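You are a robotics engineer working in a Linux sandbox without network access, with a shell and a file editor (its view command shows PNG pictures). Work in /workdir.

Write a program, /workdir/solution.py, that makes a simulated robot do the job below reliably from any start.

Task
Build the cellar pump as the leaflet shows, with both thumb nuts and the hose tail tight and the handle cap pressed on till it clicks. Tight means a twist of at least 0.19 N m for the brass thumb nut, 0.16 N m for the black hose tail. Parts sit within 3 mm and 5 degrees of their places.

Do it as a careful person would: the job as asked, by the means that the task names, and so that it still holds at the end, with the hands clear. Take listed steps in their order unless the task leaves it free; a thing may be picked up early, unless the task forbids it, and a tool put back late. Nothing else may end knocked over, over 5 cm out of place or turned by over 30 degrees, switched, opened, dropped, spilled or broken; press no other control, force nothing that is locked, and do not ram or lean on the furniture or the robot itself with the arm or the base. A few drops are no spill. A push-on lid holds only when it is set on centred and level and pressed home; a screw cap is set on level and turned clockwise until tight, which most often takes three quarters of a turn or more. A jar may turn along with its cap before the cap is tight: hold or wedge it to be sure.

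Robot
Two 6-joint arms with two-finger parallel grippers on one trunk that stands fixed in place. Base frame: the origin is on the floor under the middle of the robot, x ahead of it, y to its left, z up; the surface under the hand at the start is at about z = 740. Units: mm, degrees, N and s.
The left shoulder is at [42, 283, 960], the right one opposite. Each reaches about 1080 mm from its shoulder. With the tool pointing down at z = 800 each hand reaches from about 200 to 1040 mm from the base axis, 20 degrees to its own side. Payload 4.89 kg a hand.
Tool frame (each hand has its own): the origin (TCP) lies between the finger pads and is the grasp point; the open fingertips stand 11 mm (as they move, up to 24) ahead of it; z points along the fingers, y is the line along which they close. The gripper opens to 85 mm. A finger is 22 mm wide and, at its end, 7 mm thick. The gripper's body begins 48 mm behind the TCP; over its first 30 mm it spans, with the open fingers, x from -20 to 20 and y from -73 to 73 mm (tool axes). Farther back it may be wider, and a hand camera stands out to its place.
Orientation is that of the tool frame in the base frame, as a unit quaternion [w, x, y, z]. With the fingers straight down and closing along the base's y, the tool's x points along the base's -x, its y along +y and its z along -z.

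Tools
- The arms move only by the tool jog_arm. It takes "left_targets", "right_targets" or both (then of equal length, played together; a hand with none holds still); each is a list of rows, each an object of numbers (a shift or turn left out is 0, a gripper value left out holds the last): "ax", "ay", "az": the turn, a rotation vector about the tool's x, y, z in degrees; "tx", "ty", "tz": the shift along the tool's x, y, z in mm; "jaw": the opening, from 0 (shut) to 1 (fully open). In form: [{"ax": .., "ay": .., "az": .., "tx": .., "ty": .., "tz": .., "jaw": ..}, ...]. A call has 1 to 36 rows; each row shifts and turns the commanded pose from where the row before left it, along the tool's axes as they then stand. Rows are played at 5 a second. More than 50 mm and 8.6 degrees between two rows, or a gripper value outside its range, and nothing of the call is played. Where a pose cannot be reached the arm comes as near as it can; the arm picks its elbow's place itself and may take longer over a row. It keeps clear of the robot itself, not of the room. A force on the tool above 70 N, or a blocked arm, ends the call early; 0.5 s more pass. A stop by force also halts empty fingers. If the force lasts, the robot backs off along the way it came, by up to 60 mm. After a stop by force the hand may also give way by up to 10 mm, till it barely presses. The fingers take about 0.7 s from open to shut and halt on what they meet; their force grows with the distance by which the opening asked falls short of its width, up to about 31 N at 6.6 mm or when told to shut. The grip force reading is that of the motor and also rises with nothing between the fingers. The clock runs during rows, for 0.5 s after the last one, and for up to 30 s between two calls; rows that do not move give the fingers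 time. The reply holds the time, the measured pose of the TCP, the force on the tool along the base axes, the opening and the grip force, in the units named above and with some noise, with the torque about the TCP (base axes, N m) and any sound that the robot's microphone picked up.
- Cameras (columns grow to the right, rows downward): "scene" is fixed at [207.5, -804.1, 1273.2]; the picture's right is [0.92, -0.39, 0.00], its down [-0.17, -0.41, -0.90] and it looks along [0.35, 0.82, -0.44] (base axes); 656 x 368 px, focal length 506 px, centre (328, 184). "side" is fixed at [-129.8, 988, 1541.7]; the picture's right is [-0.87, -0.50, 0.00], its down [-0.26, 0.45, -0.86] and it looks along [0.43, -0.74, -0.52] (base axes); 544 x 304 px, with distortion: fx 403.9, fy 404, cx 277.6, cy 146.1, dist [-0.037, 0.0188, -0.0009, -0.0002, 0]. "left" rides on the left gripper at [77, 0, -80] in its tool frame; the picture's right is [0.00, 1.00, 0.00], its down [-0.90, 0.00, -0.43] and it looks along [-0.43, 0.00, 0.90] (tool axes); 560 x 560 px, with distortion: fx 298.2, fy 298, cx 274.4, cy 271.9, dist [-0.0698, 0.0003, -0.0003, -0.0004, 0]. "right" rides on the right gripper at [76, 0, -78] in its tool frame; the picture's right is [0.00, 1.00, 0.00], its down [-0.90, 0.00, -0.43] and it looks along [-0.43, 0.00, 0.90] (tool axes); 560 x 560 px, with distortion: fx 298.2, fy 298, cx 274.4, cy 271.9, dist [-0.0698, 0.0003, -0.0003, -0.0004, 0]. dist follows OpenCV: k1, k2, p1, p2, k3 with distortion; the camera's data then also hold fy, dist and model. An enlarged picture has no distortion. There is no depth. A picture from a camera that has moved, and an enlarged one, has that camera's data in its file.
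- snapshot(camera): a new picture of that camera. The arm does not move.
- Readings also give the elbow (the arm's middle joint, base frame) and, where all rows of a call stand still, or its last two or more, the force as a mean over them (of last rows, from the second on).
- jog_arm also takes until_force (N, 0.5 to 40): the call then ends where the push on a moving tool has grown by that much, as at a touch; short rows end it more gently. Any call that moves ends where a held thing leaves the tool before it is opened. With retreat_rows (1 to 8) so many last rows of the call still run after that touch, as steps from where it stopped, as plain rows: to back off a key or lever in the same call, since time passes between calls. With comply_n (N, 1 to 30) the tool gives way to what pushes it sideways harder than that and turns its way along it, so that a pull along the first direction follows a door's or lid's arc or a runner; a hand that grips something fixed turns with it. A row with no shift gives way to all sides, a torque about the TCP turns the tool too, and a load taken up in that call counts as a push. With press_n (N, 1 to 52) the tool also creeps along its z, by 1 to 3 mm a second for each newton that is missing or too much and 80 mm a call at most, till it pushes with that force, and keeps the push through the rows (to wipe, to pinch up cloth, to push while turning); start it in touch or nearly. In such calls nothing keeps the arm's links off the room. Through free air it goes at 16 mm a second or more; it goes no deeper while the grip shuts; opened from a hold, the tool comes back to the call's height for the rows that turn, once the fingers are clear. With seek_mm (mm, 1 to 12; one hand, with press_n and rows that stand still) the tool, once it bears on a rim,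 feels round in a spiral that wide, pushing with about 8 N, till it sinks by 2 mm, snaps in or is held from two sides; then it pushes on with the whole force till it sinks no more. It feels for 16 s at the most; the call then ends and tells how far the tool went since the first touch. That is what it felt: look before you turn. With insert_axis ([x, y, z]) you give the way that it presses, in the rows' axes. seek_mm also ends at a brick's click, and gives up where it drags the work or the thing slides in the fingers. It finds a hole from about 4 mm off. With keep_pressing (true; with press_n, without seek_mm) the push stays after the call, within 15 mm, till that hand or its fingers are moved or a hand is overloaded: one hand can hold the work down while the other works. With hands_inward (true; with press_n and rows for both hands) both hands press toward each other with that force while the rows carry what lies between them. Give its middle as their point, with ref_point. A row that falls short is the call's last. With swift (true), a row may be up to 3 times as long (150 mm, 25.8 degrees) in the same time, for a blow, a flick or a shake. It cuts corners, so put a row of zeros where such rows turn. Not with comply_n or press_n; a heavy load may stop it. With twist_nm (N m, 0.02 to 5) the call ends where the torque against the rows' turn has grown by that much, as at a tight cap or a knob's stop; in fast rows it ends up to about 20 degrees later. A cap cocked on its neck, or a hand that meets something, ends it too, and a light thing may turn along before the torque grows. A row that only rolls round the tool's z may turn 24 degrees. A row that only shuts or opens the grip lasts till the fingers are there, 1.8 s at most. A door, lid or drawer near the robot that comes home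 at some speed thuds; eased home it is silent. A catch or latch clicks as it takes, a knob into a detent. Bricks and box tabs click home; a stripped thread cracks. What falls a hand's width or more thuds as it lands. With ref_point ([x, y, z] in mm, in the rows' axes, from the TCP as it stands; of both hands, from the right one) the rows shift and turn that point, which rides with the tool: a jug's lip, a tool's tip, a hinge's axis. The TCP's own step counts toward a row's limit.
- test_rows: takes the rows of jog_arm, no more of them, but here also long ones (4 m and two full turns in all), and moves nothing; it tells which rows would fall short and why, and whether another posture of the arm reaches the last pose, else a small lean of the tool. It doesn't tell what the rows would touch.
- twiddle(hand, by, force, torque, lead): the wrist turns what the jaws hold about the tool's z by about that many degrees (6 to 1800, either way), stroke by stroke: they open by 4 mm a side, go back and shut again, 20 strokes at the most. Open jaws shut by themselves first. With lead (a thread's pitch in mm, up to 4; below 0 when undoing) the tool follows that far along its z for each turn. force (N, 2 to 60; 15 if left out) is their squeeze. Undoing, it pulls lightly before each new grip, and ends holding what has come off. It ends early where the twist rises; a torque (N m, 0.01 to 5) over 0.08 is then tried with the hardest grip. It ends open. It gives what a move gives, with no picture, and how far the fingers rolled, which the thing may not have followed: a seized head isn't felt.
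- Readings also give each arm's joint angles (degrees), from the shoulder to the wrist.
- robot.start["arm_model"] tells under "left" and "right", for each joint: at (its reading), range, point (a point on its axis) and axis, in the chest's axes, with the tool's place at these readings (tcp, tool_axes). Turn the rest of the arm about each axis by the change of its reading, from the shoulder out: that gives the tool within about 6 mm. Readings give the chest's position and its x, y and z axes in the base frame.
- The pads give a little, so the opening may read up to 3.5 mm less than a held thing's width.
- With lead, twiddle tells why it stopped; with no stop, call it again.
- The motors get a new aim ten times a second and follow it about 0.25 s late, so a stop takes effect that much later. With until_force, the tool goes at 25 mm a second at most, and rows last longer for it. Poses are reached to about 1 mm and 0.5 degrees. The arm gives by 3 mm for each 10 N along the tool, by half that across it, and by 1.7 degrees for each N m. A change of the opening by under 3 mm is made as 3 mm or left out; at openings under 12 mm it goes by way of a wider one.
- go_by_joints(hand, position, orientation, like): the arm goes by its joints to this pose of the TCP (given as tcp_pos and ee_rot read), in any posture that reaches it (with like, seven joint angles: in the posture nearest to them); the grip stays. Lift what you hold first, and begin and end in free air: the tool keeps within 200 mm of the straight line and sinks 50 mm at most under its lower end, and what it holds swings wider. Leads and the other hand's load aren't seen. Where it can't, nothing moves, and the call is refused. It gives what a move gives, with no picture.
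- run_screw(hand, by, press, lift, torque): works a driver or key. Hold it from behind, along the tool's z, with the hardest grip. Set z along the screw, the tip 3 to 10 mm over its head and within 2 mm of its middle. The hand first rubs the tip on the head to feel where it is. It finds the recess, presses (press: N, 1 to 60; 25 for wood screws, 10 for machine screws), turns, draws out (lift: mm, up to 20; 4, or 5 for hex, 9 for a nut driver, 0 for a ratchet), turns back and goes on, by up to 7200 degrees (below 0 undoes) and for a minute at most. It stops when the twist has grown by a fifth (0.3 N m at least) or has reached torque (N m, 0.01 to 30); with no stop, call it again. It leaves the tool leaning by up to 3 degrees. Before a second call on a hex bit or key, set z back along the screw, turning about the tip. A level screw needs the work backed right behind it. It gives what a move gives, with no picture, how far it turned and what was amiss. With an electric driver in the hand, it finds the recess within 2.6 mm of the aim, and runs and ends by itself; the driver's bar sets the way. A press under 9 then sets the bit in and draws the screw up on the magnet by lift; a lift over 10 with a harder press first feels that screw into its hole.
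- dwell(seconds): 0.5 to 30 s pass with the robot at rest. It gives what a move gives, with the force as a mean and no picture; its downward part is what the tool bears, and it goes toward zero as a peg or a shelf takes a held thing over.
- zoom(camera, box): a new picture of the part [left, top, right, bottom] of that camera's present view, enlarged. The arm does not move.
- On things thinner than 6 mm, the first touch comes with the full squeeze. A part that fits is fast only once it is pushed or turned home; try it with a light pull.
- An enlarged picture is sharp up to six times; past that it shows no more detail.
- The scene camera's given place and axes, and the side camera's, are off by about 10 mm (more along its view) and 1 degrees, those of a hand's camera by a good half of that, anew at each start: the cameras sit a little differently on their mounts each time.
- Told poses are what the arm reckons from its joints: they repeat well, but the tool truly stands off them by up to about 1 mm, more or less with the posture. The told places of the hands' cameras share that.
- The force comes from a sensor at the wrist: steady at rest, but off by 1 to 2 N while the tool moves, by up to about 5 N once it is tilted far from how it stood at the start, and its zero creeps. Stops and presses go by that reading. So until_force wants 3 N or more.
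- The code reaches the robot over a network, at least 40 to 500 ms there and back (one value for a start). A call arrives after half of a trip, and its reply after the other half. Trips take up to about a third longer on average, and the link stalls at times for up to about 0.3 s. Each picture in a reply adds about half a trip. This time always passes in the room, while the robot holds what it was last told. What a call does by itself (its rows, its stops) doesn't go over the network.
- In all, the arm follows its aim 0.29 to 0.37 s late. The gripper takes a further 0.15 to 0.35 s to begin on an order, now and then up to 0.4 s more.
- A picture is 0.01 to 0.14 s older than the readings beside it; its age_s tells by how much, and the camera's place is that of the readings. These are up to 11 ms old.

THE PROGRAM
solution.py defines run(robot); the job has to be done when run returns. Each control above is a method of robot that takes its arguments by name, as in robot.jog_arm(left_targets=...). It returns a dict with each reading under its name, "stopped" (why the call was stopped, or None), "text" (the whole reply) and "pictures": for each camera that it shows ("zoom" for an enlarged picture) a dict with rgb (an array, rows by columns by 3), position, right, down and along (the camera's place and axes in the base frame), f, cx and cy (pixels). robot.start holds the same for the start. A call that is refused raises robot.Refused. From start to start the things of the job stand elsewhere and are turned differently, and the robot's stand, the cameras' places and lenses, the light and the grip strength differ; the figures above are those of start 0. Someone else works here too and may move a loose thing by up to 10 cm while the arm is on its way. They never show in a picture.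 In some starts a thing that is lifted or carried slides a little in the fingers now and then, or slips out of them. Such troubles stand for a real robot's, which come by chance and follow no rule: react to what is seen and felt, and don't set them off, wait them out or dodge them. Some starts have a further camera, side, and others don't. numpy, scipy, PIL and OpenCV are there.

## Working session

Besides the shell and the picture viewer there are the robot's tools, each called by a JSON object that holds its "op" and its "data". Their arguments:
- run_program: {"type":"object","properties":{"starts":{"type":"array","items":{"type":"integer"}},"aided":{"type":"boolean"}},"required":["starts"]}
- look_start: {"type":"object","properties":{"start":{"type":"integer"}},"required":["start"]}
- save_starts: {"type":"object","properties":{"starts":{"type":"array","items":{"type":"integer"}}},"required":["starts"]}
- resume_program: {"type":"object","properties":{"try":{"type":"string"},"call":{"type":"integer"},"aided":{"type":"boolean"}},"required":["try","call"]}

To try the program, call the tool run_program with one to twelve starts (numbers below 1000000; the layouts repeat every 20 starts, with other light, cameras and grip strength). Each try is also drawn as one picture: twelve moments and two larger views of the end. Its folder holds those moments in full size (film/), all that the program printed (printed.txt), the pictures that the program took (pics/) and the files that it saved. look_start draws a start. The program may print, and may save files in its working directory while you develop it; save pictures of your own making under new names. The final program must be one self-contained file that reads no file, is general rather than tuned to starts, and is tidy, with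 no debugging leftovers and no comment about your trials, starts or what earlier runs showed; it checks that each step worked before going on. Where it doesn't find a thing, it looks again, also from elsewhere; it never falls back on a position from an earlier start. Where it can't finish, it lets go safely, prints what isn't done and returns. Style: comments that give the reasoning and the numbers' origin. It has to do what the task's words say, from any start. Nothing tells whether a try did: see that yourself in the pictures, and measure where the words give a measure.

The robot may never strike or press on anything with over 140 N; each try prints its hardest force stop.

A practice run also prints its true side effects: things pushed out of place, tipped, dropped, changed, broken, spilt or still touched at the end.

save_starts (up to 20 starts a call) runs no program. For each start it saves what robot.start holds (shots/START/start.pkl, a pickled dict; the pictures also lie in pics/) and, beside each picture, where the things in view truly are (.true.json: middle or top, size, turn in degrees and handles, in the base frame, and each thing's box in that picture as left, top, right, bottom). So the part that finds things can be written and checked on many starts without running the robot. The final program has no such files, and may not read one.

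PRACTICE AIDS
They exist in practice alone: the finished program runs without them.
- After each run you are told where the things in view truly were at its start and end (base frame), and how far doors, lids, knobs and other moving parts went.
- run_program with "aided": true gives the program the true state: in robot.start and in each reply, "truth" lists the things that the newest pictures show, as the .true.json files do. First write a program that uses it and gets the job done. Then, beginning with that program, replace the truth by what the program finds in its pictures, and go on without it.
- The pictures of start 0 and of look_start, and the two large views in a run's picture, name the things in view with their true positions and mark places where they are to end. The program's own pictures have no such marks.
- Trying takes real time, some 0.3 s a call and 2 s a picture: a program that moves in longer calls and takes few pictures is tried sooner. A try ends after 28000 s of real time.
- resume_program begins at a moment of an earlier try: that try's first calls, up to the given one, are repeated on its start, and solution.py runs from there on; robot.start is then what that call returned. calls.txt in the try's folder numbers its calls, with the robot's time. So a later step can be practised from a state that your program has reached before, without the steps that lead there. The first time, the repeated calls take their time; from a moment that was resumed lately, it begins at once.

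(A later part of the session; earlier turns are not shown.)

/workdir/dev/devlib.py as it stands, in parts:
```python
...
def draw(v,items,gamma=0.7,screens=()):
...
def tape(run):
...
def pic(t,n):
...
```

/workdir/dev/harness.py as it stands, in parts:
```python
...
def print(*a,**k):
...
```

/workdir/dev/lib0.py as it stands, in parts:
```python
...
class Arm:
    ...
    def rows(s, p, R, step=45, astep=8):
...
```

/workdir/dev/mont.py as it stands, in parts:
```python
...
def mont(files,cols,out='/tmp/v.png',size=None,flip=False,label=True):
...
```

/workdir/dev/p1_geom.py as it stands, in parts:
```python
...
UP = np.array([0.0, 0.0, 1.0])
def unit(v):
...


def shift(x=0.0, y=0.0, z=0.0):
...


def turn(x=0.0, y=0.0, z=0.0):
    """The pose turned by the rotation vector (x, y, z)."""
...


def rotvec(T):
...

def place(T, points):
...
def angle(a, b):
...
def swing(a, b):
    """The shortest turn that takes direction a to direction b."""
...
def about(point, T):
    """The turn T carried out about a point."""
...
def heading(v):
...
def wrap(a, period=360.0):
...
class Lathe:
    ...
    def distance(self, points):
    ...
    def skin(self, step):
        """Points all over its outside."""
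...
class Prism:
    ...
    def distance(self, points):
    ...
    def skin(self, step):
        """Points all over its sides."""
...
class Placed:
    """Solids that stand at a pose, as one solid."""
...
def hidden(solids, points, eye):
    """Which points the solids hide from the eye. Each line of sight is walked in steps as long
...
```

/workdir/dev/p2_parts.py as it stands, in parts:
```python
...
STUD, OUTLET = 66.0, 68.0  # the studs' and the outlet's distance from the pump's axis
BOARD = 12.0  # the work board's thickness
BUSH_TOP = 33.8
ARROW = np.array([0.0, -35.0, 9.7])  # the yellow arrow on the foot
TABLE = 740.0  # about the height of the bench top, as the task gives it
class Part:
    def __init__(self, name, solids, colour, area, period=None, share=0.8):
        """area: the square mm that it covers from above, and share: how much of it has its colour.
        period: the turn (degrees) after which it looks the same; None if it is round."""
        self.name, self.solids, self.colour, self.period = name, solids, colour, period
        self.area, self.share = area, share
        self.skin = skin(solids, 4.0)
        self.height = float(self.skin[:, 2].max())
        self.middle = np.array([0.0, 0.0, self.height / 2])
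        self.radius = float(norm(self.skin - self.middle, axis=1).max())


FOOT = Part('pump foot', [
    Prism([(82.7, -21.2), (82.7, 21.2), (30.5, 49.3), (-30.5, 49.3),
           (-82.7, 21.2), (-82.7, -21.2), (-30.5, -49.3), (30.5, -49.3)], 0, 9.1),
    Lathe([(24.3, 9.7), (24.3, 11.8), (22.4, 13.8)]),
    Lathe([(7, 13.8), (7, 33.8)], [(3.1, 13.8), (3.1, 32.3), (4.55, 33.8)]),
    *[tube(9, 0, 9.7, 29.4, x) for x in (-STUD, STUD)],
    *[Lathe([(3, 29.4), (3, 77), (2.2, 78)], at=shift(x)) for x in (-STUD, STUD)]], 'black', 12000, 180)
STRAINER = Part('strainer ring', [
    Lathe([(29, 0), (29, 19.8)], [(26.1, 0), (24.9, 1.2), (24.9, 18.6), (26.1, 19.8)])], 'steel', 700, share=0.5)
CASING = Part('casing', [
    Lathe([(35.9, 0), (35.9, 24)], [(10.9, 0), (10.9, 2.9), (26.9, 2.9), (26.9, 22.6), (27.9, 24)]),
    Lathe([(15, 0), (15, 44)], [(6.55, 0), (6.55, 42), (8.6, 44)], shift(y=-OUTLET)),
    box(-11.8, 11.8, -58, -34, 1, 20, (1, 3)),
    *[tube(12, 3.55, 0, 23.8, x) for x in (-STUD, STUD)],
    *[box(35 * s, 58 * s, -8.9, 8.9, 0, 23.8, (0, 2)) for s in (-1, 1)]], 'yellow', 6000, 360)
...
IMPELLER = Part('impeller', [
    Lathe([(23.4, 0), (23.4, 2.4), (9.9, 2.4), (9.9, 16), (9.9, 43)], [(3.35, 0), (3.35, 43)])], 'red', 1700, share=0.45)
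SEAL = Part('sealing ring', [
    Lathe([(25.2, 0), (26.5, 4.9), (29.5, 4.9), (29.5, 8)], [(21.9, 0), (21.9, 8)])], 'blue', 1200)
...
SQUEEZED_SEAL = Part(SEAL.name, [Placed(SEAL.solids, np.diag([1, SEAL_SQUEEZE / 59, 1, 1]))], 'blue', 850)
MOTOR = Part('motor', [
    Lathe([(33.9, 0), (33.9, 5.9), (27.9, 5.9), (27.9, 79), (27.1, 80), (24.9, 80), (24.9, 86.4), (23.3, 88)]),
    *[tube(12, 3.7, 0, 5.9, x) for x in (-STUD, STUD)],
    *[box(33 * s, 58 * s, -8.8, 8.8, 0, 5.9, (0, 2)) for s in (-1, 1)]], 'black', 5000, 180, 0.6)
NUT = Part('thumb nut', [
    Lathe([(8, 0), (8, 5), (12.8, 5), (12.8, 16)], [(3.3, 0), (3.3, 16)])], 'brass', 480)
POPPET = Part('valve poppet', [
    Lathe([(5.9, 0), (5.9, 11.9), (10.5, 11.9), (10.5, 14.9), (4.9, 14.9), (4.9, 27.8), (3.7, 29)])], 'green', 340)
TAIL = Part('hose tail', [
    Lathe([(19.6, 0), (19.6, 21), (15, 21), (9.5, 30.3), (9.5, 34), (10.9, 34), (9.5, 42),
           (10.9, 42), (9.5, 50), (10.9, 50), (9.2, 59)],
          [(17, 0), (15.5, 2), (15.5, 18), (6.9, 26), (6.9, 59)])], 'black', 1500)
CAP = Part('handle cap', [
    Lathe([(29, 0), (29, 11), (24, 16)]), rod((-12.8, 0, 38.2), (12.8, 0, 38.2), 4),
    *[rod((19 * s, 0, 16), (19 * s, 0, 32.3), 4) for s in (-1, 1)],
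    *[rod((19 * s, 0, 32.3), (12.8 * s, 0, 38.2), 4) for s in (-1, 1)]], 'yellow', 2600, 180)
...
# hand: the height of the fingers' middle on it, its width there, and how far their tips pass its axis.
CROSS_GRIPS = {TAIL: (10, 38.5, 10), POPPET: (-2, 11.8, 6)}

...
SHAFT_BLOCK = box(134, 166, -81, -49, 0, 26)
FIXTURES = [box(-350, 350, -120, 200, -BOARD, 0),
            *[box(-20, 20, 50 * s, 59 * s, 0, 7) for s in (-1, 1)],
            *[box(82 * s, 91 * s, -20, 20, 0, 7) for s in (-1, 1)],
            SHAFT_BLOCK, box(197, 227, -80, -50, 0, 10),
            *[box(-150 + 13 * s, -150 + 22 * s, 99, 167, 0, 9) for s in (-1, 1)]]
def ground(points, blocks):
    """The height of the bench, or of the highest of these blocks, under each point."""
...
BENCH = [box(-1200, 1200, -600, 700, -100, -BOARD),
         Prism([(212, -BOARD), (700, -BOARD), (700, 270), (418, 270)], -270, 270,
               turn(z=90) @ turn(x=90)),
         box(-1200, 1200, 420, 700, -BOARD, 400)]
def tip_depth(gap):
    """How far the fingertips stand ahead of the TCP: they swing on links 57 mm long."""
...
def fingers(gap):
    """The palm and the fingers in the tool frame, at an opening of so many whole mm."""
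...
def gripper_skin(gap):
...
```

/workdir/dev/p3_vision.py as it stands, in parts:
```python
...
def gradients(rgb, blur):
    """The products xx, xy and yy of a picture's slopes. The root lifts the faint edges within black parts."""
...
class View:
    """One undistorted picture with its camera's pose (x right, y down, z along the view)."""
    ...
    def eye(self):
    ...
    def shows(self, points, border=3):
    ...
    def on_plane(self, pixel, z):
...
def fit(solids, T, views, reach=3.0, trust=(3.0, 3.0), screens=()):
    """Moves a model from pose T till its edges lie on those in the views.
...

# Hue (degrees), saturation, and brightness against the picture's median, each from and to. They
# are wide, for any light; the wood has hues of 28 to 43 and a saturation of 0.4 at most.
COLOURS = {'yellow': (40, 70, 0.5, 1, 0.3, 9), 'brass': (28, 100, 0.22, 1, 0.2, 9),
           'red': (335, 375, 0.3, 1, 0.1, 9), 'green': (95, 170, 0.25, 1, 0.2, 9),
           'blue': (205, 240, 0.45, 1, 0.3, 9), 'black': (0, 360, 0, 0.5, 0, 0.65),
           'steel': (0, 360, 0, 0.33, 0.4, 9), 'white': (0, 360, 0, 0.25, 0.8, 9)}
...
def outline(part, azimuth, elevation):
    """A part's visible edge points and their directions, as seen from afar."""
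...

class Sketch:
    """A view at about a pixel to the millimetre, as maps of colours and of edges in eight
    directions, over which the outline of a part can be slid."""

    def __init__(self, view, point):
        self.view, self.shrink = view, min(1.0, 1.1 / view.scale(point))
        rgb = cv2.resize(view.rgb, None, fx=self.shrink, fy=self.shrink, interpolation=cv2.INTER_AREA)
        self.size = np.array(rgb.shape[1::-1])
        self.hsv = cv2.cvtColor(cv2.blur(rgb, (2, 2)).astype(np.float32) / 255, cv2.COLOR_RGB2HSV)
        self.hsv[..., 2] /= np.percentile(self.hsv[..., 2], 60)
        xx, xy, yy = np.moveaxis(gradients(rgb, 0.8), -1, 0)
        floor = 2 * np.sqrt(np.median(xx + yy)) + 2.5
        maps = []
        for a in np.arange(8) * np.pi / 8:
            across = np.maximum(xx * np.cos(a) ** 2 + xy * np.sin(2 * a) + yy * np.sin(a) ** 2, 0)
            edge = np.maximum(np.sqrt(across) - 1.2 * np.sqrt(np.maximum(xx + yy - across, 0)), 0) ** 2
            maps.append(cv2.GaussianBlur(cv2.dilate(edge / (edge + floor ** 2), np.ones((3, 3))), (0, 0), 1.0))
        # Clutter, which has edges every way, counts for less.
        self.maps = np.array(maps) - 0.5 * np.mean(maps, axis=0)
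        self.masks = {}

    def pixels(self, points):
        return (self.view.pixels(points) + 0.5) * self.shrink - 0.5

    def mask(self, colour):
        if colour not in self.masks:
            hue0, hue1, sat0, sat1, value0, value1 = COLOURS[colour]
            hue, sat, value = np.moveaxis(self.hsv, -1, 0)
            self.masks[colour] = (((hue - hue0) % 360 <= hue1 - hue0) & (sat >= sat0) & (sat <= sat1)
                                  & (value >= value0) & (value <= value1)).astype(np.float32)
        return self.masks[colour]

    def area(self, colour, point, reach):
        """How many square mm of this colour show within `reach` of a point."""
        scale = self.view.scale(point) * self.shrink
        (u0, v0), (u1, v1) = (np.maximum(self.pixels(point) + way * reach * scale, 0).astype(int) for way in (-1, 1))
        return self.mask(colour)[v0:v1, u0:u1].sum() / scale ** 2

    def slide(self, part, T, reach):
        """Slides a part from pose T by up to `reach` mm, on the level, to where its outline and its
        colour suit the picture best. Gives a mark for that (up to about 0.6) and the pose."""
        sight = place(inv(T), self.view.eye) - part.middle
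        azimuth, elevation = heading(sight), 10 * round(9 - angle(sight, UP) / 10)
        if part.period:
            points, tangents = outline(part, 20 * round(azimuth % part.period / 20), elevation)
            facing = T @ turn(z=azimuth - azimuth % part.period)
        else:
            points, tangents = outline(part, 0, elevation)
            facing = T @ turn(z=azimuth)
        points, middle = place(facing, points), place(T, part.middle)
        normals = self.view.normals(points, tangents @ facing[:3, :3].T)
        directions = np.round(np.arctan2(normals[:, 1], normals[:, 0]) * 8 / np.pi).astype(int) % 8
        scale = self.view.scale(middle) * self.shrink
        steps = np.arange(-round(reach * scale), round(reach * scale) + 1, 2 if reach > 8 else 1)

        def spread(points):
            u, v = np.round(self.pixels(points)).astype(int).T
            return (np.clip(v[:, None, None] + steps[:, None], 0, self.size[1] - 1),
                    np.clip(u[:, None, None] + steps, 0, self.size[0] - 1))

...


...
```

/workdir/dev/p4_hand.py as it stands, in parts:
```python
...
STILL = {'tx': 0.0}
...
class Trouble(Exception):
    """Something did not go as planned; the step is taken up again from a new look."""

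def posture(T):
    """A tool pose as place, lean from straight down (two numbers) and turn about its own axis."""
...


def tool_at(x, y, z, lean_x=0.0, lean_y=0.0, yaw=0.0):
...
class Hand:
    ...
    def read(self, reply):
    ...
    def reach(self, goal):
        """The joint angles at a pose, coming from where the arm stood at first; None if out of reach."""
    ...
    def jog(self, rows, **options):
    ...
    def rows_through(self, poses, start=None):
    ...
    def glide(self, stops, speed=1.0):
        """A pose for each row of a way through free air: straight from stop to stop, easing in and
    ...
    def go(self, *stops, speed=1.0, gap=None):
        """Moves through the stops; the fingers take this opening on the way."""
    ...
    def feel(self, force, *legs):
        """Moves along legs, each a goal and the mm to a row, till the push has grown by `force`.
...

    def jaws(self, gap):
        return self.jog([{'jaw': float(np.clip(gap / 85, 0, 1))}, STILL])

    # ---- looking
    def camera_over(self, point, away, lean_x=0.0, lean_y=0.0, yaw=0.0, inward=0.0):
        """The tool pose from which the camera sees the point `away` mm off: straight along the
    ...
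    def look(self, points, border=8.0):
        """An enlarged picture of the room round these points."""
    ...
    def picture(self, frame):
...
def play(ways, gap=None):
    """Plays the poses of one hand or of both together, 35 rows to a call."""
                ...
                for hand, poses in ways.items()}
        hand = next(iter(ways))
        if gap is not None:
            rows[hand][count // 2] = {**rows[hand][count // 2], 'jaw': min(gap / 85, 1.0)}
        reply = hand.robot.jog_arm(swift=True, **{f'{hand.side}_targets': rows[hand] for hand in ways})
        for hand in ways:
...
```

```bash
cd /workdir/dev; mkdir -p old/v2; cp p*.py y_test.py harness.py old/v2/
python3 - <<'E'
import re
def sub(f,a,b,n=1):
    s=open(f).read(); assert a in s,(f,a); open(f,'w').write(s.replace(a,b,n))

# ---- parts
sub('p2_parts.py','''    def __init__(self, name, solids, colour, area, period=None, share=0.8):
        """area: the square mm that it covers from above, and share: how much of it has its colour.
        period: the turn (degrees) after which it looks the same; None if it is round."""
        self.name, self.solids, self.colour, self.period = name, solids, colour, period
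        self.area, self.share = area, share
        self.skin = skin(solids, 4.0)
        self.height = float(self.skin[:, 2].max())
        self.middle = np.array([0.0, 0.0, self.height / 2])
        self.radius = float(norm(self.skin - self.middle, axis=1).max())
''','''    def __init__(self, name, solids, colour, area, period=None, share=0.8):
        """area: the square mm that it covers from above, and share: how much of it has its colour.
        period: the turn (degrees) after which it looks the same; None if it is round."""
        self.name, self.solids, self.colour, self.period = name, solids, colour, period
        self.area, self.share = area, share
        self.skin = skin(solids, 4.0)
        self.few = self.skin[::len(self.skin) // 60 + 1]
        self.height = float(self.skin[:, 2].max())
        self.middle = np.array([0.0, 0.0, self.height / 2])
        self.radius = float(norm(self.skin - self.middle, axis=1).max())

    def flipped(self, T):
        return T @ about(self.middle, turn(y=180))

    def alike(self, T, like):
        """Of the poses in which it looks as at T, the nearest to another."""
        if self in (STRAINER, SHAFT) and T[:3, 2] @ like[:3, 2] < 0:
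            T = self.flipped(T)
        spin = heading((inv(T) @ swing(like[:3, 2], T[:3, 2]) @ like)[:3, 0])
        return T @ turn(z=spin - wrap(spin, self.period) if self.period else spin)

    def apart(self, a, b):
        """The mm and the degrees between two of its poses."""
        return norm(place(a, self.middle) - place(b, self.middle)), norm(rotvec(inv(b) @ self.alike(a, b)))
''')
sub('p2_parts.py','''CROSS_GRIPS = {TAIL: (10, 38.5, 10), POPPET: (-2, 11.8, 6)}''',
'''CROSS_GRIPS = {TAIL: (10, 38.5, 10), POPPET: (-2, 11.8, 6), SHAFT: (16, 6, 2.5), IMPELLER: (1, 46.8, 10),
               NUT: (-7, 16, 7), STRAINER: (-4, 58, 10), MOTOR: (26, 55.8, 10), CAP: (0, 58, 10)}''')

# ---- vision
s=open('p3_vision.py').read()
a=s.index('class Sketch:'); 
s=s[:a]+'''class Sketch:
    """A view at about a pixel to the millimetre, as maps of colours and of edges in eight
    directions, over which the outline of a part can be slid. The hand's own fingers are left out."""

    def __init__(self, view, hand):
        self.view, self.shrink = view, min(1.0, 1.1 / view.scale(view.on_plane(view.size / 2, TABLE)))
        rgb = cv2.resize(view.rgb, None, fx=self.shrink, fy=self.shrink, interpolation=cv2.INTER_AREA)
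        self.size = np.array(rgb.shape[1::-1])
        self.open = np.ones(rgb.shape[:2], np.uint8)
        for solid in fingers(round(hand.gap))[1:]:
            corners = np.clip(self.pixels(place(hand.tool, solid.skin(100))), -5000, 5000)
            cv2.fillConvexPoly(self.open, cv2.convexHull(corners.astype(np.int32)), 0)
        self.hsv = cv2.cvtColor(cv2.blur(rgb, (2, 2)).astype(np.float32) / 255, cv2.COLOR_RGB2HSV)
        self.hsv[..., 2] /= np.percentile(self.hsv[..., 2], 75)
        xx, xy, yy = np.moveaxis(gradients(rgb, 0.8), -1, 0)
        floor = 2 * np.sqrt(np.median(xx + yy)) + 2.5
        maps = []
        for a in np.arange(8) * np.pi / 8:
            across = np.maximum(xx * np.cos(a) ** 2 + xy * np.sin(2 * a) + yy * np.sin(a) ** 2, 0)
            edge = np.maximum(np.sqrt(across) - 1.2 * np.sqrt(np.maximum(xx + yy - across, 0)), 0) ** 2
            maps.append(cv2.GaussianBlur(cv2.dilate(edge / (edge + floor ** 2), np.ones((3, 3))), (0, 0), 1.0))
        # Clutter, which has edges every way, counts for less.
        self.maps = (np.array(maps) - 0.5 * np.mean(maps, axis=0)) * self.open
        self.masks = {}

    def pixels(self, points):
        return (self.view.pixels(points) + 0.5) * self.shrink - 0.5

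    def spread(self, points, steps):
        """Rows and columns of these points when they are shifted by each of the steps, both ways."""
        u, v = np.round(self.pixels(points)).astype(int).T
        return (np.clip(v[:, None, None] + steps[:, None], 0, self.size[1] - 1),
                np.clip(u[:, None, None] + steps, 0, self.size[0] - 1))

    def mask(self, colour):
        if colour not in self.masks:
            hue0, hue1, sat0, sat1, value0, value1 = COLOURS[colour]
            hue, sat, value = np.moveaxis(self.hsv, -1, 0)
            self.masks[colour] = self.open * (((hue - hue0) % 360 <= hue1 - hue0) & (sat >= sat0) & (sat <= sat1)
                                              & (value >= value0) & (value <= value1)).astype(np.float32)
        return self.masks[colour]

    def area(self, colour, point, reach):
        """How many square mm of this colour show within `reach` of a point."""
        scale = self.view.scale(point) * self.shrink
        (u0, v0), (u1, v1) = (np.maximum(self.pixels(point) + way * reach * scale, 0).astype(int) for way in (-1, 1))
        return self.mask(colour)[v0:v1, u0:u1].sum() / scale ** 2

    def coloured(self, part, T, steps=np.array([0])):
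        """From 0.2 to 1, how well the picture has a part's colour where it would be."""
        share = self.mask(part.colour)[self.spread(place(T, part.few), steps)].mean(0)
        return np.minimum(1, 0.2 + share / part.share)

    def slide(self, part, T, reach):
        """Slides a part from pose T by up to `reach` mm, on the level, to where its outline and its
        colour suit the picture best. Gives a mark for that (up to about 0.6) and the pose."""
        sight = place(inv(T), self.view.eye) - part.middle
        azimuth, elevation = heading(sight), 10 * round(9 - angle(sight, UP) / 10)
        if part.period:
            points, tangents = outline(part, 20 * round(azimuth % part.period / 20), elevation)
            facing = T @ turn(z=azimuth - azimuth % part.period)
        else:
            points, tangents = outline(part, 0, elevation)
            facing = T @ turn(z=azimuth)
        points, middle = place(facing, points), place(T, part.middle)
        normals = self.view.normals(points, tangents @ facing[:3, :3].T)
        directions = np.round(np.arctan2(normals[:, 1], normals[:, 0]) * 8 / np.pi).astype(int) % 8
        scale = self.view.scale(middle) * self.shrink
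        steps = np.arange(-round(reach * scale), round(reach * scale) + 1, 2 if reach > 8 else 1)
        marks = (self.maps[(directions[:, None, None], *self.spread(points, steps))].mean(0)
                 * self.coloured(part, T, steps))
        row, column = np.unravel_index(marks.argmax(), marks.shape)
        moved = self.view.on_plane(self.view.pixels(middle) + steps[[column, row]] / self.shrink, middle[2])
        T = shift(*moved - middle) @ T
        return marks.max() * self.view.shows(place(T, part.few), 0).mean() ** 2, T


def search(part, sketches, spots, poses, keep=4):
    """The likeliest poses of a part within 20 mm of these spots, the best first.
    poses(spot) tells how it may lie there."""
    found = []
    for spot in spots:
        showing = [sketch for sketch in sketches if sketch.view.shows(spot + part.middle, 0)
                   and sketch.area(part.colour, spot + part.middle, 20 + part.radius / 2) > part.share * part.area / 4]
        if showing:
            found += [(*sketch.slide(part, T, 20), sketch) for T in poses(spot) for sketch in showing]
    best = []
    for _, T, sketch in sorted(found, key=lambda each: -each[0]):
        if all((np.array(part.apart(T, other)) > (15, 25)).any() for _, other in best):
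            best.append(sketch.slide(part, T, 6))
            if len(best) == 2 * keep:
                break
    return [T for _, T in sorted(best, key=lambda each: -each[0])[:keep]]
'''
s=s.replace("brightness against the picture's median,","brightness against the picture's upper quartile,")
open('p3_vision.py','w').write(s)

# ---- hand
sub('p4_hand.py','''    def jaws(self, gap):
        return self.jog([{'jaw': float(np.clip(gap / 85, 0, 1))}, STILL])
''','''    def jaws(self, gap, *stops):
        """Opens or shuts the fingers, and when they are there goes through the stops."""
        self.jog([opening(gap), *self.rows_through(self.glide(stops, 0.4)), STILL])
''')
sub('p4_hand.py','''def posture(T):''','''def opening(gap):
    return {'jaw': float(np.clip(gap / 85, 0, 1))}


def posture(T):''')
sub('p4_hand.py','''            rows[hand][count // 2] = {**rows[hand][count // 2], 'jaw': min(gap / 85, 1.0)}''',
'''            rows[hand][count // 3] = {**rows[hand][count // 3], **opening(gap)}''')
E
cat > p5_bench.py <<'E'
# ------------------------------------------------------------------ the leaflet's steps

# A model in the right place has half of its edges or more borne out, one in a wrong place a quarter.
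SURE, LIKELY = 0.5, 0.33


class Piece:
    """One step of the leaflet: a part, where it belongs, how it is held for that, and where it is."""

    def __init__(self, part, seat, entry, tip, width, bears=0.0, guide=None, spins=range(0, 360, 15),
                 twist=None, pitch=None, wrench=None):
        self.part, self.name = part, part.name
        self.seat = shift(*seat)  # its place in the foot's frame
        self.entry = entry  # how far above that it first meets the pump
        self.bears = bears  # and how far above that it stops sliding on
        self.tip, self.width = tip, width  # the fingertips' height on it, and its width there
        self.guide = guide  # the piece that guides it, if that is not the foot
        self.spins = spins  # the ways round in which the fingers may take it
        self.twist, self.pitch = twist, pitch  # if it is screwed on: N m that make it tight, mm a turn
        self.wrench = wrench or (tip, width)  # where the fingers take it to tighten it
        self.rest = None  # its pose while no hand has it; None while that is not known
        self.hand = self.grasp = None  # the hand that has it, and its pose in that tool's frame
        self.last_seen = None  # where it went missing
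        self.misses = []  # where it was sought from close by in vain
        self.fitted = self.done = False  # whether it is on the pump, and its step finished

    @property
    def pose(self):
        return self.hand.tool @ self.grasp if self.hand else self.rest

    @property
    def shape(self):
        return SQUEEZED_SEAL if self.hand and self.part is SEAL else self.part

    def points(self):
        return place(self.pose, self.shape.skin)

    def lose(self):
        self.last_seen = place(self.pose, self.part.middle)
        self.rest = self.hand = None
        self.fitted = False


def leaflet():
    """Steps 2 to 11; the foot of step 1 stands ready. Each seat is the top of what carries it."""
    strainer = Piece(STRAINER, (0, 0, 10), 25, 5, 58)
    casing = Piece(CASING, (0, 0, 30), 48, 5, 72, spins=(48, 132, 228, 312))
    shaft = Piece(SHAFT, (0, 0, 14), 20, 46, 6)
    impeller = Piece(IMPELLER, (0, 0, 34), 46, 24, 19.8, guide=shaft)
    seal = Piece(SEAL, (0, 0, 49), 31, 4, 59, 1.0, casing)  # the fingertips meet the casing's rim first
    motor = Piece(MOTOR, (0, 0, 57), 23, 54, 55.8)
    nuts = [Piece(NUT, (x, 0, 63), 15, 5, 25.6, 5.9, twist=0.19, pitch=1.0) for x in (-STUD, STUD)]
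    poppet = Piece(POPPET, (0, -OUTLET, 62), 12, 17.5, 9.8, guide=casing)
    tail = Piece(TAIL, (0, -OUTLET, 58), 33, 36, 21.6, 8.0, casing, twist=0.16, pitch=2.0, wrench=(9, 38.5))
    cap = Piece(CAP, (0, 0, 137), 9, 18, 8, 3.0, motor, spins=(0, 180))
    return [strainer, casing, shaft, impeller, seal, motor, *nuts, poppet, tail, cap]


# ------------------------------------------------------------------ moving about the bench


class Bench:
    """Knows where everything is, and moves the hands clear of it."""

    def __init__(self, robot):
        self.robot = robot
        self.hands = [Hand(robot, 'right'), Hand(robot, 'left')]
        self.pieces = leaflet()
        self.foot = None

    def other(self, hand):
        return self.hands[hand is self.hands[0]]

    def held(self, hand):
        return next((piece for piece in self.pieces if piece.hand is hand), None)

    def standing(self, skip=()):
        """The pieces that have been found and are in no hand."""
        return [piece for piece in self.pieces
                if piece.rest is not None and not piece.hand and piece not in skip]

    def loose(self):
        return [piece for piece in self.pieces if not piece.fitted and not piece.hand]

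    def ceiling(self):
        """The height that is clear of the loose parts, wherever someone may have moved them."""
        return self.foot[2, 3] + 14 + max([SHAFT_BLOCK.high] + [piece.part.height for piece in self.loose()])

    def room(self, points, skip=(), most=30.0):
        """The least distance from these points to anything on the bench."""
        local = place(inv(self.foot), points)
        least = min(most, distance(BENCH, local).min())
        low = local[:, 2] < 30 + most
        if low.any():
            least = min(least, distance(FIXTURES, local[low]).min())
        for part, T in [(FOOT, self.foot)] + [(piece.part, piece.rest) for piece in self.standing(skip)]:
            near = norm(points - place(T, part.middle), axis=1) < part.radius + least
            if near.any():
                least = min(least, distance(part.solids, place(inv(T), points[near])).min())
        return float(least)

    def way(self, hand, goal, gap=None):
        """The stops of the lowest way to the goal that crosses the bench above the ceiling and
        keeps 18 mm from everything, or as much as its ends do. None if there is none."""
        piece, start = self.held(hand), hand.tool
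        points = gripper_skin(round(hand.gap))
        if piece:
            points = np.vstack([points, place(piece.grasp, piece.shape.skin)])
        elif gap:
            points = np.vstack([points[::2], gripper_skin(round(gap))[::2]])
        ends = [(T[:3, 3], self.room(place(T, points))) for T in (start, goal)]
        ceiling = self.ceiling() - 3

        def free(T):
            at, swept = T[:3, 3], place(T, points)
            if swept[:, 2].min() < ceiling and min(norm((at - end)[:2]) for end, _ in ends) > 15:
                return False
            return self.room(swept, most=19) >= min(18, *(room - 2 + 0.5 * norm((at - end)[:2]) for end, room in ends))

        low, top = sorted((start[2, 3], goal[2, 3]))
        for height in (low, *np.arange(low + 20, top, 30), *(top + np.arange(0, 240, 30))):
            stops = [shift(z=height - T[2, 3]) @ T for T in (start, goal) if height > T[2, 3] + 1] + [goal]
            at, joints = start, hand.joints
            for stop in stops:
                line = hand.line(at, joints, stop)
                if line is None:
                    break
                a, b, joints = line
                count = 1 + int(norm((b - a)[:3]) / 15 + norm((b - a)[3:]) / 10)
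                if not all(free(tool_at(*a + (b - a) * u)) for u in np.arange(1, count + 1) / count):
                    break
                at = stop
            else:
                return stops
        return None

    def move(self, hand, goal, gap=None):
        """Takes a hand to a pose, by way of its parking place if need be, opening it to `gap`."""
        stops = self.way(hand, goal, gap)
        if stops is None and self.way(hand, self.parking(hand)):
            self.move(hand, self.parking(hand))
            stops = self.way(hand, goal, gap)
        if stops is None:
            raise Trouble(f'there is no free way for the {hand.side} hand')
        hand.go(*stops, gap=gap)

    def parking(self, hand):
        return tool_at(500, 0.5 * self.foot[1, 3] + hand.sign * 500, self.foot[2, 3] + 280)

    def park(self, hand):
        if norm(hand.tool - self.parking(hand)) > 10:
            self.move(hand, self.parking(hand))

    def travel(self, hand, goal, gap=None):
        """Takes one hand to a pose, with the other out of its way."""
        self.park(self.other(hand))
        self.move(hand, goal, gap)

    # ---- measuring

    def screens(self, skip=()):
        """Everything but the foot that may hide a thing, as (solids, pose)."""
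        return ([(piece.shape.solids, piece.pose) for piece in self.pieces
                 if piece.pose is not None and piece not in skip]
                + [(fingers(round(hand.gap)), hand.tool) for hand in self.hands]
                + [(FIXTURES[1:], self.foot)])

    def measure(self, piece, at, views, reach=3.0, trust=(3.0, 4.0)):
        """Fits a piece near a pose. Gives how well the best view bears it out, and its pose."""
        screens = self.screens([piece]) + [(FOOT.solids, self.foot)]
        T, support = fit(piece.shape.solids, at, views, reach, trust, screens)
        log('    measure', piece.name, (inv(self.foot) @ T)[:3, 3], rotvec(inv(self.foot) @ swing(UP, T[:3, 2]) @ self.foot)[:2], wrap(heading(T[:3, 0]) - heading(self.foot[:3, 0])), np.array(support))
        return max(support), piece.part.alike(T, at)

    def measure_held(self, piece, views, offset=np.eye(4)):
        """Finds how the piece sits in the fingers now: it may have slid or swung between the pads.
        `offset` takes this arm's poses to those of the views."""
        tool = offset @ piece.hand.tool
        support, T = self.measure(piece, tool @ piece.grasp, views, 2.5, (1.5, 1.5))
        if support < SURE or piece.part.apart(T, tool @ piece.grasp)[0] > 2.5:
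            pads = UP * (tip_depth(piece.hand.gap) - 10)
            slides = [shift(x, 0, z) @ about(pads, turn(y=tilt))
                      for x in (0, -5, 5) for z in (0, -5, 5, 11) for tilt in (0, -12, 12)]
            better, other = max((self.measure(piece, tool @ slide @ piece.grasp, views, 4.0, (4.0, 6.0))
                                 for slide in slides), key=lambda each: each[0])
            if better > support + 0.05:
                support, T = self.measure(piece, other, views, 1.5, (1.5, 1.5))
        if support < LIKELY:
            raise Trouble(f'the {piece.name} is not seen in the fingers')
        piece.grasp = inv(tool) @ T

    def calibrate(self, hand):
        """Finds how the camera truly sits on the hand, from the foot seen in six postures."""
        seen, middle = [], UP * 25
        for away, lean_x, lean_y, yaw in ((330, 0, 0, 0), (260, 0, -28, 0), (260, -28 * hand.sign, 0, 0),
                                          (230, 0, 0, -75), (230, 0, 0, 75), (230, 0, 0, 0)):
            goal = hand.camera_over(place(self.foot, middle), away, lean_x, lean_y, yaw)
            if hand.reach(goal) is None:
                continue
            self.travel(hand, goal)
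            view = hand.look(place(self.foot, FOOT.skin), 20)
            own = [(fingers(round(hand.gap)), hand.tool)]
            _, T = Sketch(view, hand).slide(FOOT, self.foot, 20)
            T, _ = fit(FOOT.solids, T, [view], 5.0, (8.0, 2.0), own)
            T, (support,) = fit(FOOT.solids, T, [view], 1.5, (8.0, 2.0), own)
            log('calibrate', hand.side, T[:3, 3], rotvec(T), support)
            if support > LIKELY:
                seen.append((view.told, inv(view.camera) @ T))
        if len(seen) < 4:
            raise Trouble('the foot was not seen well enough')

        def unpack(x):
            return shift(*x[:3]) @ turn(*x[3:6]), shift(*x[6:9]) @ self.foot @ turn(*x[9:])

        def misfit(x, felt):
            # The arm's own errors are about 0.3 mm and 0.1 degrees, the mount's 5 mm and 0.5.
            correction, foot = unpack(x)
            poses = [told @ correction @ relative for told, relative in seen]
            return np.concatenate([np.r_[(place(T, middle) - place(foot, middle)) / 0.3,
                                         rotvec(T @ inv(foot)) / 0.1] for T in poses]
                                  + [x[:3] / 5, x[3:6] / 0.5, (foot[2, 3] - np.array(felt)) / 0.05])

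        def solve(*felt):
            best = least_squares(misfit, np.zeros(12), loss='soft_l1', f_scale=2.0, args=(felt,))
            hand.correction, foot = unpack(best.x)
            self.foot = shift(*foot[:3, 3]) @ turn(z=heading(foot[:3, 0]))
            log('  correction', best.x[:6], 'foot', foot[:3, 3], rotvec(foot), 'cost', best.cost)

        # The pictures leave the height open by 2 mm; a light touch on the foot's bush settles it.
        solve()
        touch = tool_at(*place(self.foot, UP * (BUSH_TOP + tip_depth(0))), yaw=heading(self.foot[:3, 0]))
        self.move(hand, shift(z=70) @ touch)
        hand.jaws(0, shift(z=10) @ touch)
        if not hand.feel(4, (shift(z=-7) @ touch, 0.8)):
            raise Trouble('the foot was not felt where it was seen')
        log('  touch', hand.tool[:3, 3], hand.force)
        solve(hand.tool[2, 3] - tip_depth(0) - BUSH_TOP)
        hand.go(shift(z=90) @ touch)

    def pump(self, skip=()):
        """The pump as built so far, in the foot's frame."""
        return FOOT.solids + [Placed(piece.part.solids, inv(self.foot) @ piece.rest)
                              for piece in self.standing(skip) if piece.fitted]

    def watch(self, hand, points):
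        """Brings the other hand to where its camera sees these points from the side, as near to
        square to this hand's view as the pump and the fingers allow. Gives the hands that see."""
        helper, middle = self.other(hand), points.mean(0)
        own, bones = heading(hand.eye() - middle), hand.bones(hand.joints)
        solids = [Placed(self.pump(), self.foot), Placed(fingers(round(hand.gap)), hand.tool)]
        choices = []
        for side in helper.sign * np.arange(50, 151, 20):
            lean = 30 * unit(np.cross(UP, turn(z=side)[:3, 0]))
            goal = helper.camera_over(middle, 330, *lean[:2], side - 180, 30)
            joints = helper.reach(goal)
            if joints is not None and norm(helper.bones(joints)[:, None] - bones, axis=2).min() > 150:
                shown = 1 - hidden(solids, points, helper.eye(goal)).mean()
                choices.append((shown * (0.3 + abs(np.sin(np.radians(side - own)))), goal))
        for _, goal in sorted(choices, key=lambda choice: -choice[0]):
            stops = self.way(helper, goal, 85)
            if stops:
                helper.go(*stops, gap=85)
                return [hand, helper]
        return [hand]

    def survey(self, hands, piece):
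        """Pictures of the pump and of a piece at it. An arm's reckoning is off by up to a millimetre,
        so each camera is then shifted till it has the pump where it is known to stand. Gives the
        views and the shift of the first."""
        corners = place(self.foot, [(x, y, z) for x in (-80, 80) for y in (-45, 45) for z in (0, 40)])
        screens = self.screens([other for other in self.pieces if other.fitted and other is not piece])
        views, shifts = [], []
        for hand in hands:
            view = hand.look(np.vstack([piece.points(), corners]), 3)
            # The nest lets the foot turn by two degrees.
            T, (support,) = fit(self.pump([piece]), self.foot, [view], 2.5, (1.5, (0.25, 0.25, 1.5)), screens)
            log('    survey', hand.side, (inv(self.foot) @ T)[:3, 3], rotvec(inv(self.foot) @ T), support)
            shifts.append(self.foot @ inv(T) if support > LIKELY else np.eye(4))
            view.camera = shifts[-1] @ view.camera
            views.append(view)
        return views, shifts[0]
E
cat > p6_find.py <<'E'
# ------------------------------------------------------------------ finding the parts

# Shifts (x, y) of the place from which the bench is looked over, for when a thing is not found.
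OUTLOOKS = ((0, 0), (-130, 0), (60, -190), (60, 190))


class Finder(Bench):
    """Finds the foot and the loose parts in pictures from the hands."""

    def overview(self, x, y):
        """Four pictures of the bench, from both hands high over either side of this place.
        Together they span about 450 mm ahead and 1100 across."""
        play({hand: hand.glide([shift(z=max(2, TABLE + 260 - hand.tool[2, 3])) @ hand.tool,
                                tool_at(x, y + 240 * hand.sign, TABLE + 390)]) for hand in self.hands}, 85)
        return [Sketch(hand.picture([left, 10, left + 320, 330]), hand) for hand in self.hands for left in (10, 230)]

    def find_foot(self):
        spots = np.array([(x, y, TABLE + BOARD) for x in range(320, 961, 40) for y in range(-400, 401, 40)])
        for dx, dy in OUTLOOKS:
            sketches = self.overview(620 + dx, dy)
            found = []
            for T in search(FOOT, sketches, spots, lambda spot: [shift(*spot) @ turn(z=a) for a in range(0, 180, 10)]):
                for sketch in sketches:
                    if sketch.view.shows(place(T, FOOT.few)).all():
                        fitted, (support,) = fit(FOOT.solids, T, [sketch.view], 6.0, (10.0, (1, 1, 8)))
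                        ends = [fitted, fitted @ turn(z=180)]
                        arrows = [sketch.area('yellow', place(end, ARROW), 10) for end in ends]
                        log('  foot', fitted[:3, 3], rotvec(fitted), support, arrows)
                        if support > LIKELY and max(arrows) > 20 + 2 * min(arrows):
                            found.append((support, ends[int(np.argmax(arrows))]))
            if found:
                T = max(found, key=lambda each: each[0])[1]
                self.foot = shift(*T[:3, 3]) @ turn(z=heading(T[:3, 0]))
                return
        raise Trouble('the pump foot was not found')

    def resting(self, part, spot, anyhow):
        """The poses in which a part may rest at a spot: as laid out, or fallen anyhow."""
        local = place(inv(self.foot), spot) * [1, 1, 0]
        spins = np.arange(0, part.period or 1, 10)
        turns = [turn(z=spin) for spin in spins]
        # Near the board's edge a part may lean outward, with one side on the bench.
        outward = local - np.clip(local, [-310, -80, 0], [310, 160, 0])
        if 0 < norm(outward) < 90:
            turns += [turn(*tilt * unit(np.cross(UP, outward))) @ each for tilt in (11, 22) for each in turns]
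        # The tail, the poppet and the shaft stand on little, and are as likely to lie.
        if anyhow or part in (TAIL, POPPET):
            turns += [turn(y=180) @ turn(z=spin) for spin in spins]
            turns += [turn(z=way) @ turn(y=tilt) @ turn(z=spin) for way in range(0, 360, 15)
                      for tilt in ((90,) if part is SHAFT else (72, 90, 108)) for spin in range(0, part.period or 1, 90)]
        # What has fallen may also have come to rest on the pump.
        lifts = (0, 30, 60) if anyhow and distance(FOOT.solids, local) < 25 else (0,)
        poses = []
        for each in turns:
            T = shift(*local) @ each @ shift(*-part.middle)
            points = place(T, part.few)
            sunk = (ground(points, FIXTURES if part is SEAL else FIXTURES[:1]) - points[:, 2]).max()
            poses += [self.foot @ shift(z=sunk + lift) @ T for lift in lifts]
        return poses

    def judge(self, piece, T, sketches):
        """Fits a loose piece near a pose. Gives a mark for its edges and its colour, and the pose."""
        part = piece.part
        sketches = [sketch for sketch in sketches if sketch.view.shows(place(T, part.few)).mean() > 0.85]
        taken = [Placed(other.part.solids, other.rest) for other in self.standing([piece])]
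        if not sketches or (distance(taken + [Placed(FOOT.solids, self.foot)], place(T, part.few)) < 0).mean() > 0.25:
            return 0.0, T
        support, T = self.measure(piece, T, [sketch.view for sketch in sketches], 4.0, (5.0, 8.0))
        return support * max(sketch.coloured(part, T).item() for sketch in sketches), T

    def find(self, piece, sketches, spots, anyhow, guesses=()):
        """Seeks a loose piece round these spots and at these poses. Gives its best mark and pose."""
        part = piece.part
        for other, T in [(each.part, each.rest) for each in self.standing([piece])] + [(FOOT, self.foot)]:
            if other.colour == part.colour and not anyhow and len(spots) > 1:
                spots = spots[distance(other.solids, place(inv(T), spots)) > max(0, part.radius - 28)]
        poses = [*guesses, *search(part, sketches, spots, lambda spot: self.resting(part, spot, anyhow))]
        best = 0.0, None
        for T in poses:
            mark, T = self.judge(piece, T, sketches)
            if len(sketches) > 1:
                mark *= 0.6 ** sum(norm(place(T, part.middle) - miss) < 20 for miss in piece.misses)
            best = max(best, (mark, T), key=lambda each: each[0])
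        if best[1] is not None and part in (POPPET, NUT, SEAL):  # their two ends look much alike
            best = max(best, self.judge(piece, part.flipped(best[1]), sketches), key=lambda each: each[0])
        log('  find', piece.name, best[0], None if best[1] is None else place(inv(self.foot) @ best[1], part.middle))
        return best

    def find_again(self, piece, sketches):
        """Seeks a loose piece where it was, then near there, then all over the bench."""
        spots = place(self.foot, [(x, y, 0) for x in range(-600, 601, 40) for y in range(-385, 260, 40)])
        homes = {SHAFT: [self.foot @ shift(150, -65)]}.get(piece.part, [])  # it stands in its block
        if piece.last_seen is None:
            stages = [(spots[:0], False, homes), (spots, False, []), (spots, True, [])]
        else:
            # Someone may have moved it by 100 mm; what fell may have rolled, or be on its seat.
            near = spots[norm((spots - piece.last_seen)[:, :2], axis=1) < 170]
            seat = shift(z=piece.bears) @ self.foot @ piece.seat
            stages = [(near, True, [seat, *homes]), (spots, True, [])]
        best = LIKELY * 0.7, None
        for stage in stages:
            best = max(best, self.find(piece, sketches, *stage), key=lambda each: each[0])
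            if best[0] > LIKELY:
                break
        return best[1]

    def look_round(self, wanted):
        """Looks the bench over, also from elsewhere, till the wanted piece is found. The others are
        checked too, the large ones first, as they hide and resemble small ones."""
        for dx, dy in OUTLOOKS:
            sketches = self.overview(self.foot[0, 3] + 15 + dx, self.foot[1, 3] + dy)
            loose = sorted(self.loose(), key=lambda piece: -piece.part.area)
            for piece in loose:
                if (piece.rest is not None and any(sketch.view.shows(piece.points()).all() for sketch in sketches)
                        and self.judge(piece, piece.rest, sketches)[0] < LIKELY * 0.7):
                    piece.lose()
            for piece in loose:
                if piece.rest is None:
                    piece.rest = self.find_again(piece, sketches)
            if wanted.rest is not None:
                return
        raise Trouble(f'the {wanted.name} was not found')
E
python3 - <<'E'
def sub(f,a,b,n=1):
    s=open(f).read(); assert a in s,(f,a); open(f,'w').write(s.replace(a,b,n))
sub('/workdir/dev/p4_hand.py','''        hand = next(iter(ways))
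        if gap is not None:
            rows[hand][count // 3] = {**rows[hand][count // 3], **opening(gap)}
        reply = hand.robot.jog_arm(swift=True, **{f'{hand.side}_targets': rows[hand] for hand in ways})''',
'''        for hand in ways if gap else ():
            rows[hand][count // 3] = {**rows[hand][count // 3], **opening(gap)}
        robot = next(iter(ways)).robot
        reply = robot.jog_arm(swift=True, **{f'{hand.side}_targets': rows[hand] for hand in ways})''')
E
cat > /tmp/d.py <<'E'
exec(open('/workdir/dev/devlib.py').read())
V=len(sys.argv)>2
def log(*a):
    if V: print(*[round(float(x),2) if isinstance(x,(float,np.floating)) else x for x in a])
ims=[]
for k in map(int,sys.argv[1].split(',')):
    t=tape(f'015_start{k}')
    job=Finder(robot_of(t))
    for h in job.hands: h.read(t[1][2])
    th=things(t[0][2]); f=[x for x in th if x['name']=='pump foot'][0]; true=shift(*f['centre'][:2],752)@turn(z=-90)
    views=[View(pic(t,n)) for n in (2,3,10,11)]
    job.overview=lambda x,y:[Sketch(v,job.hands[i//2]) for i,v in enumerate(views)]
    t0=time.process_time(); job.find_foot(); foot=job.foot; print('==',k,'foot',(foot[:3,3]-true[:3,3]),rotvec(foot@inv(true)),round(time.process_time()-t0,1))
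    job.foot=true
    for a,b in ((1,0),(2,3)):   # stand-in for the calibration
        T,s=fit(FOOT.solids,true,[views[a]],8,(8,.3)); T,s=fit(FOOT.solids,T,[views[a]],2,(8,.3))
        d=shift(*true[:3,3]-T[:3,3])
        for v in (views[a],views[b]): v.camera=d@v.camera
    sk=job.overview(0,0)
    out=[]
    for p in sorted(job.pieces,key=lambda p:-p.part.area):
        t0=time.process_time(); T=p.rest=job.find_again(p,sk); dt=time.process_time()-t0
        if T is None: out.append(f'{p.name[:6]} NONE {dt:.0f}s'); continue
        s=job.judge(p,T,sk)[0]
        c=place(T,p.part.middle+[0,-23.5*(p.part is CASING),0]); x=min([x for x in th if x['name']==NAMES[p.name]],key=lambda x:norm(x['centre']-c))
        e=norm(x['centre']-c); out.append(f"{p.name[:6]} {s:.2f} e{e:.0f}{'!!!' if e>10 else ''} t{angle(T[:3,2],UP):.0f}/{x['tilt']} {dt:.0f}s")
    print(' | '.join(out),flush=True)
    ims+=[draw(v,[(p.part.solids,p.rest) for p in job.standing()],1) for v in views]
mont(ims[:8],4,size=480)
E
cp /tmp/d.py t_detect.py
cat >> devlib.py <<'E'
NAMES={'strainer ring':'slotted strainer ring','casing':'yellow pump casing','shaft':'white ceramic shaft','impeller':'red impeller','sealing ring':'blue sealing ring','motor':'pump motor','thumb nut':'brass thumb nut','valve poppet':'green valve poppet','hose tail':'black hose tail','handle cap':'yellow handle cap'}
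def things(r):
    t=r['truth']; return t['things'] if isinstance(t,dict) else t
def robot_of(t):
    class R: pass
    r=R(); r.start=dict(t[0][2]); r.start['pictures']={c:{**p,'rgb':cv2.imdecode(p['rgb'],1)} for c,p in r.start['pictures'].items()}; return r
E
(OMP_NUM_THREADS=1 timeout 550 python3 t_detect.py 0,2,3,5,10 > /tmp/a.txt 2>&1 &  OMP_NUM_THREADS=1 timeout 550 python3 t_detect.py 11,12,13,16,19 > /tmp/b.txt 2>&1; wait); cat /tmp/a.txt /tmp/b.txt
```

```text
== 0 foot [-0.85  5.61  8.17] [ 0.   0.  -0.8] 2.4
casing 0.67 e3 t1/0 3s | motor 0.52 e4 t1/0 6s | handle 0.49 e3 t3/0 1s | impell 0.49 e1 t2/0 0s | hose t 0.47 e3 t104/104 9s | sealin 0.67 e4 t2/0 0s | strain 0.51 e3 t5/0 1s | thumb  0.74 e1 t6/0 1s | thumb  0.71 e2 t3/0 1s | valve  0.49 e11!!! t2/0 1s | shaft 0.20 e9 t4/0 0s
== 2 foot [1.01 5.25 5.48] [0.   0.   0.23] 2.4
casing 0.68 e3 t1/0 2s | motor 0.54 e2 t0/0 5s | handle 0.63 e3 t1/0 1s | impell 0.61 e1 t1/0 0s | hose t 0.45 e3 t112/113 9s | sealin 0.77 e2 t2/0 1s | strain 0.75 e2 t2/0 1s | thumb  0.79 e2 t2/0 1s | thumb  0.69 e2 t2/0 1s | valve  0.43 e7 t1/0 1s | shaft 0.42 e6 t3/0 0s
== 3 foot [ 0.6   3.39 -3.81] [0.   0.   0.18] 1.7
casing 0.72 e2 t0/0 2s | motor 0.55 e3 t8/8 3s | handle 0.57 e475!!! t168/0 5s | impell NONE 1s | hose t 0.47 e1 t104/104 7s | sealin NONE 1s | strain 0.68 e1 t3/0 1s | thumb  0.64 e1 t1/0 1s | thumb  0.68 e3 t9/0 1s | valve  0.54 e6 t2/0 0s | shaft 0.54 e2 t4/0 0s
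== 5 foot [-9.54  8.6   4.72] [0. 0. 0.] 1.8
casing 0.70 e1 t1/0 2s | motor 0.57 e5 t14/15 5s | handle 0.55 e4 t1/0 1s | impell 0.62 e2 t0/0 0s | hose t 0.42 e8 t83/83 7s | sealin 0.79 e2 t2/0 1s | strain 0.59 e4 t7/17 1s | thumb  0.72 e1 t3/0 1s | thumb  0.66 e2 t3/0 1s | valve  0.47 e2 t171/0 1s | shaft 0.70 e3 t5/0 0s
== 10 foot [ 2.17  1.91 -7.26] [0.   0.   0.01] 2.2
casing 0.69 e2 t1/0 2s | motor 0.44 e1 t0/0 5s | handle 0.58 e2 t1/0 1s | impell 0.59 e2 t0/0 0s | hose t 0.41 e1 t86/86 8s | sealin 0.74 e0 t1/0 0s | strain 0.00 e562!!! t3/25 1s | thumb  0.00 e185!!! t2/0 1s | thumb  0.70 e1 t3/0 1s | valve  0.25 e6 t91/90 1s | shaft 0.51 e3 t5/0 0s
== 11 foot [-0.07 -3.8  -8.18] [ 0.    0.   -1.03] 2.3
casing 0.71 e6 t1/0 4s | motor 0.46 e4 t1/0 5s | handle 0.54 e2 t1/0 1s | impell 0.66 e2 t1/0 0s | hose t 0.36 e13!!! t97/104 8s | sealin 0.70 e8 t1/0 0s | strain 0.93 e547!!! t3/21 1s | thumb  0.72 e3 t3/0 1s | thumb  0.65 e1 t4/0 1s | valve  0.36 e6 t1/0 1s | shaft 0.40 e280!!! t97/0 6s
== 12 foot [ 7.21  7.05 -0.37] [0.   0.   0.67] 2.3
casing 0.74 e2 t0/0 3s | motor 0.35 e941!!! t111/0 49s | handle 0.52 e463!!! t166/0 6s | impell 0.60 e0 t1/0 0s | hose t 0.45 e1065!!! t113/103 12s | sealin NONE 0s | strain 0.63 e2 t1/0 1s | thumb  0.08 e336!!! t8/0 1s | thumb  NONE 25s | valve  0.57 e13!!! t1/0 0s | shaft 0.42 e3 t4/0 0s
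== 13 foot [0.39 0.42 6.5 ] [ 0.    0.   -0.54] 1.9
casing 0.68 e3 t1/0 2s | motor 0.53 e6 t12/12 4s | handle 0.56 e3 t1/0 1s | impell 0.57 e2 t1/0 0s | hose t 0.42 e4 t103/104 7s | sealin NONE 1s | strain 0.70 e2 t15/17 1s | thumb  0.66 e2 t2/0 1s | thumb  0.60 e33!!! t5/0 24s | valve  0.48 e6 t172/0 1s | shaft 0.60 e4 t1/0 0s
== 16 foot [ 8.08  4.96 -6.74] [0.   0.   0.33] 2.3
casing 0.70 e2 t0/0 3s | motor 0.33 e942!!! t112/0 49s | handle 0.46 e502!!! t165/0 6s | impell 0.00 e26!!! t19/0 0s | hose t 0.42 e2 t104/104 12s | sealin NONE 0s | strain 0.69 e1 t21/21 1s | thumb  0.76 e297!!! t3/0 1s | thumb  0.41 e207!!! t4/0 1s | valve  0.51 e2 t172/0 0s | shaft 0.46 e0 t1/0 0s
== 19 foot [  9.75  -9.85 -10.67] [0.   0.   0.03] 2.5
casing 0.70 e4 t13/14 2s | motor 0.33 e297!!! t68/0 53s | handle 0.58 e470!!! t105/0 4s | impell 0.57 e1 t1/0 0s | hose t 0.35 e6 t87/87 12s | sealin NONE 0s | strain 0.67 e3 t2/0 1s | thumb  0.53 e183!!! t160/0 28s | thumb  NONE 27s | valve  0.53 e2 t2/0 1s | shaft 0.57 e1 t1/0 0s
```

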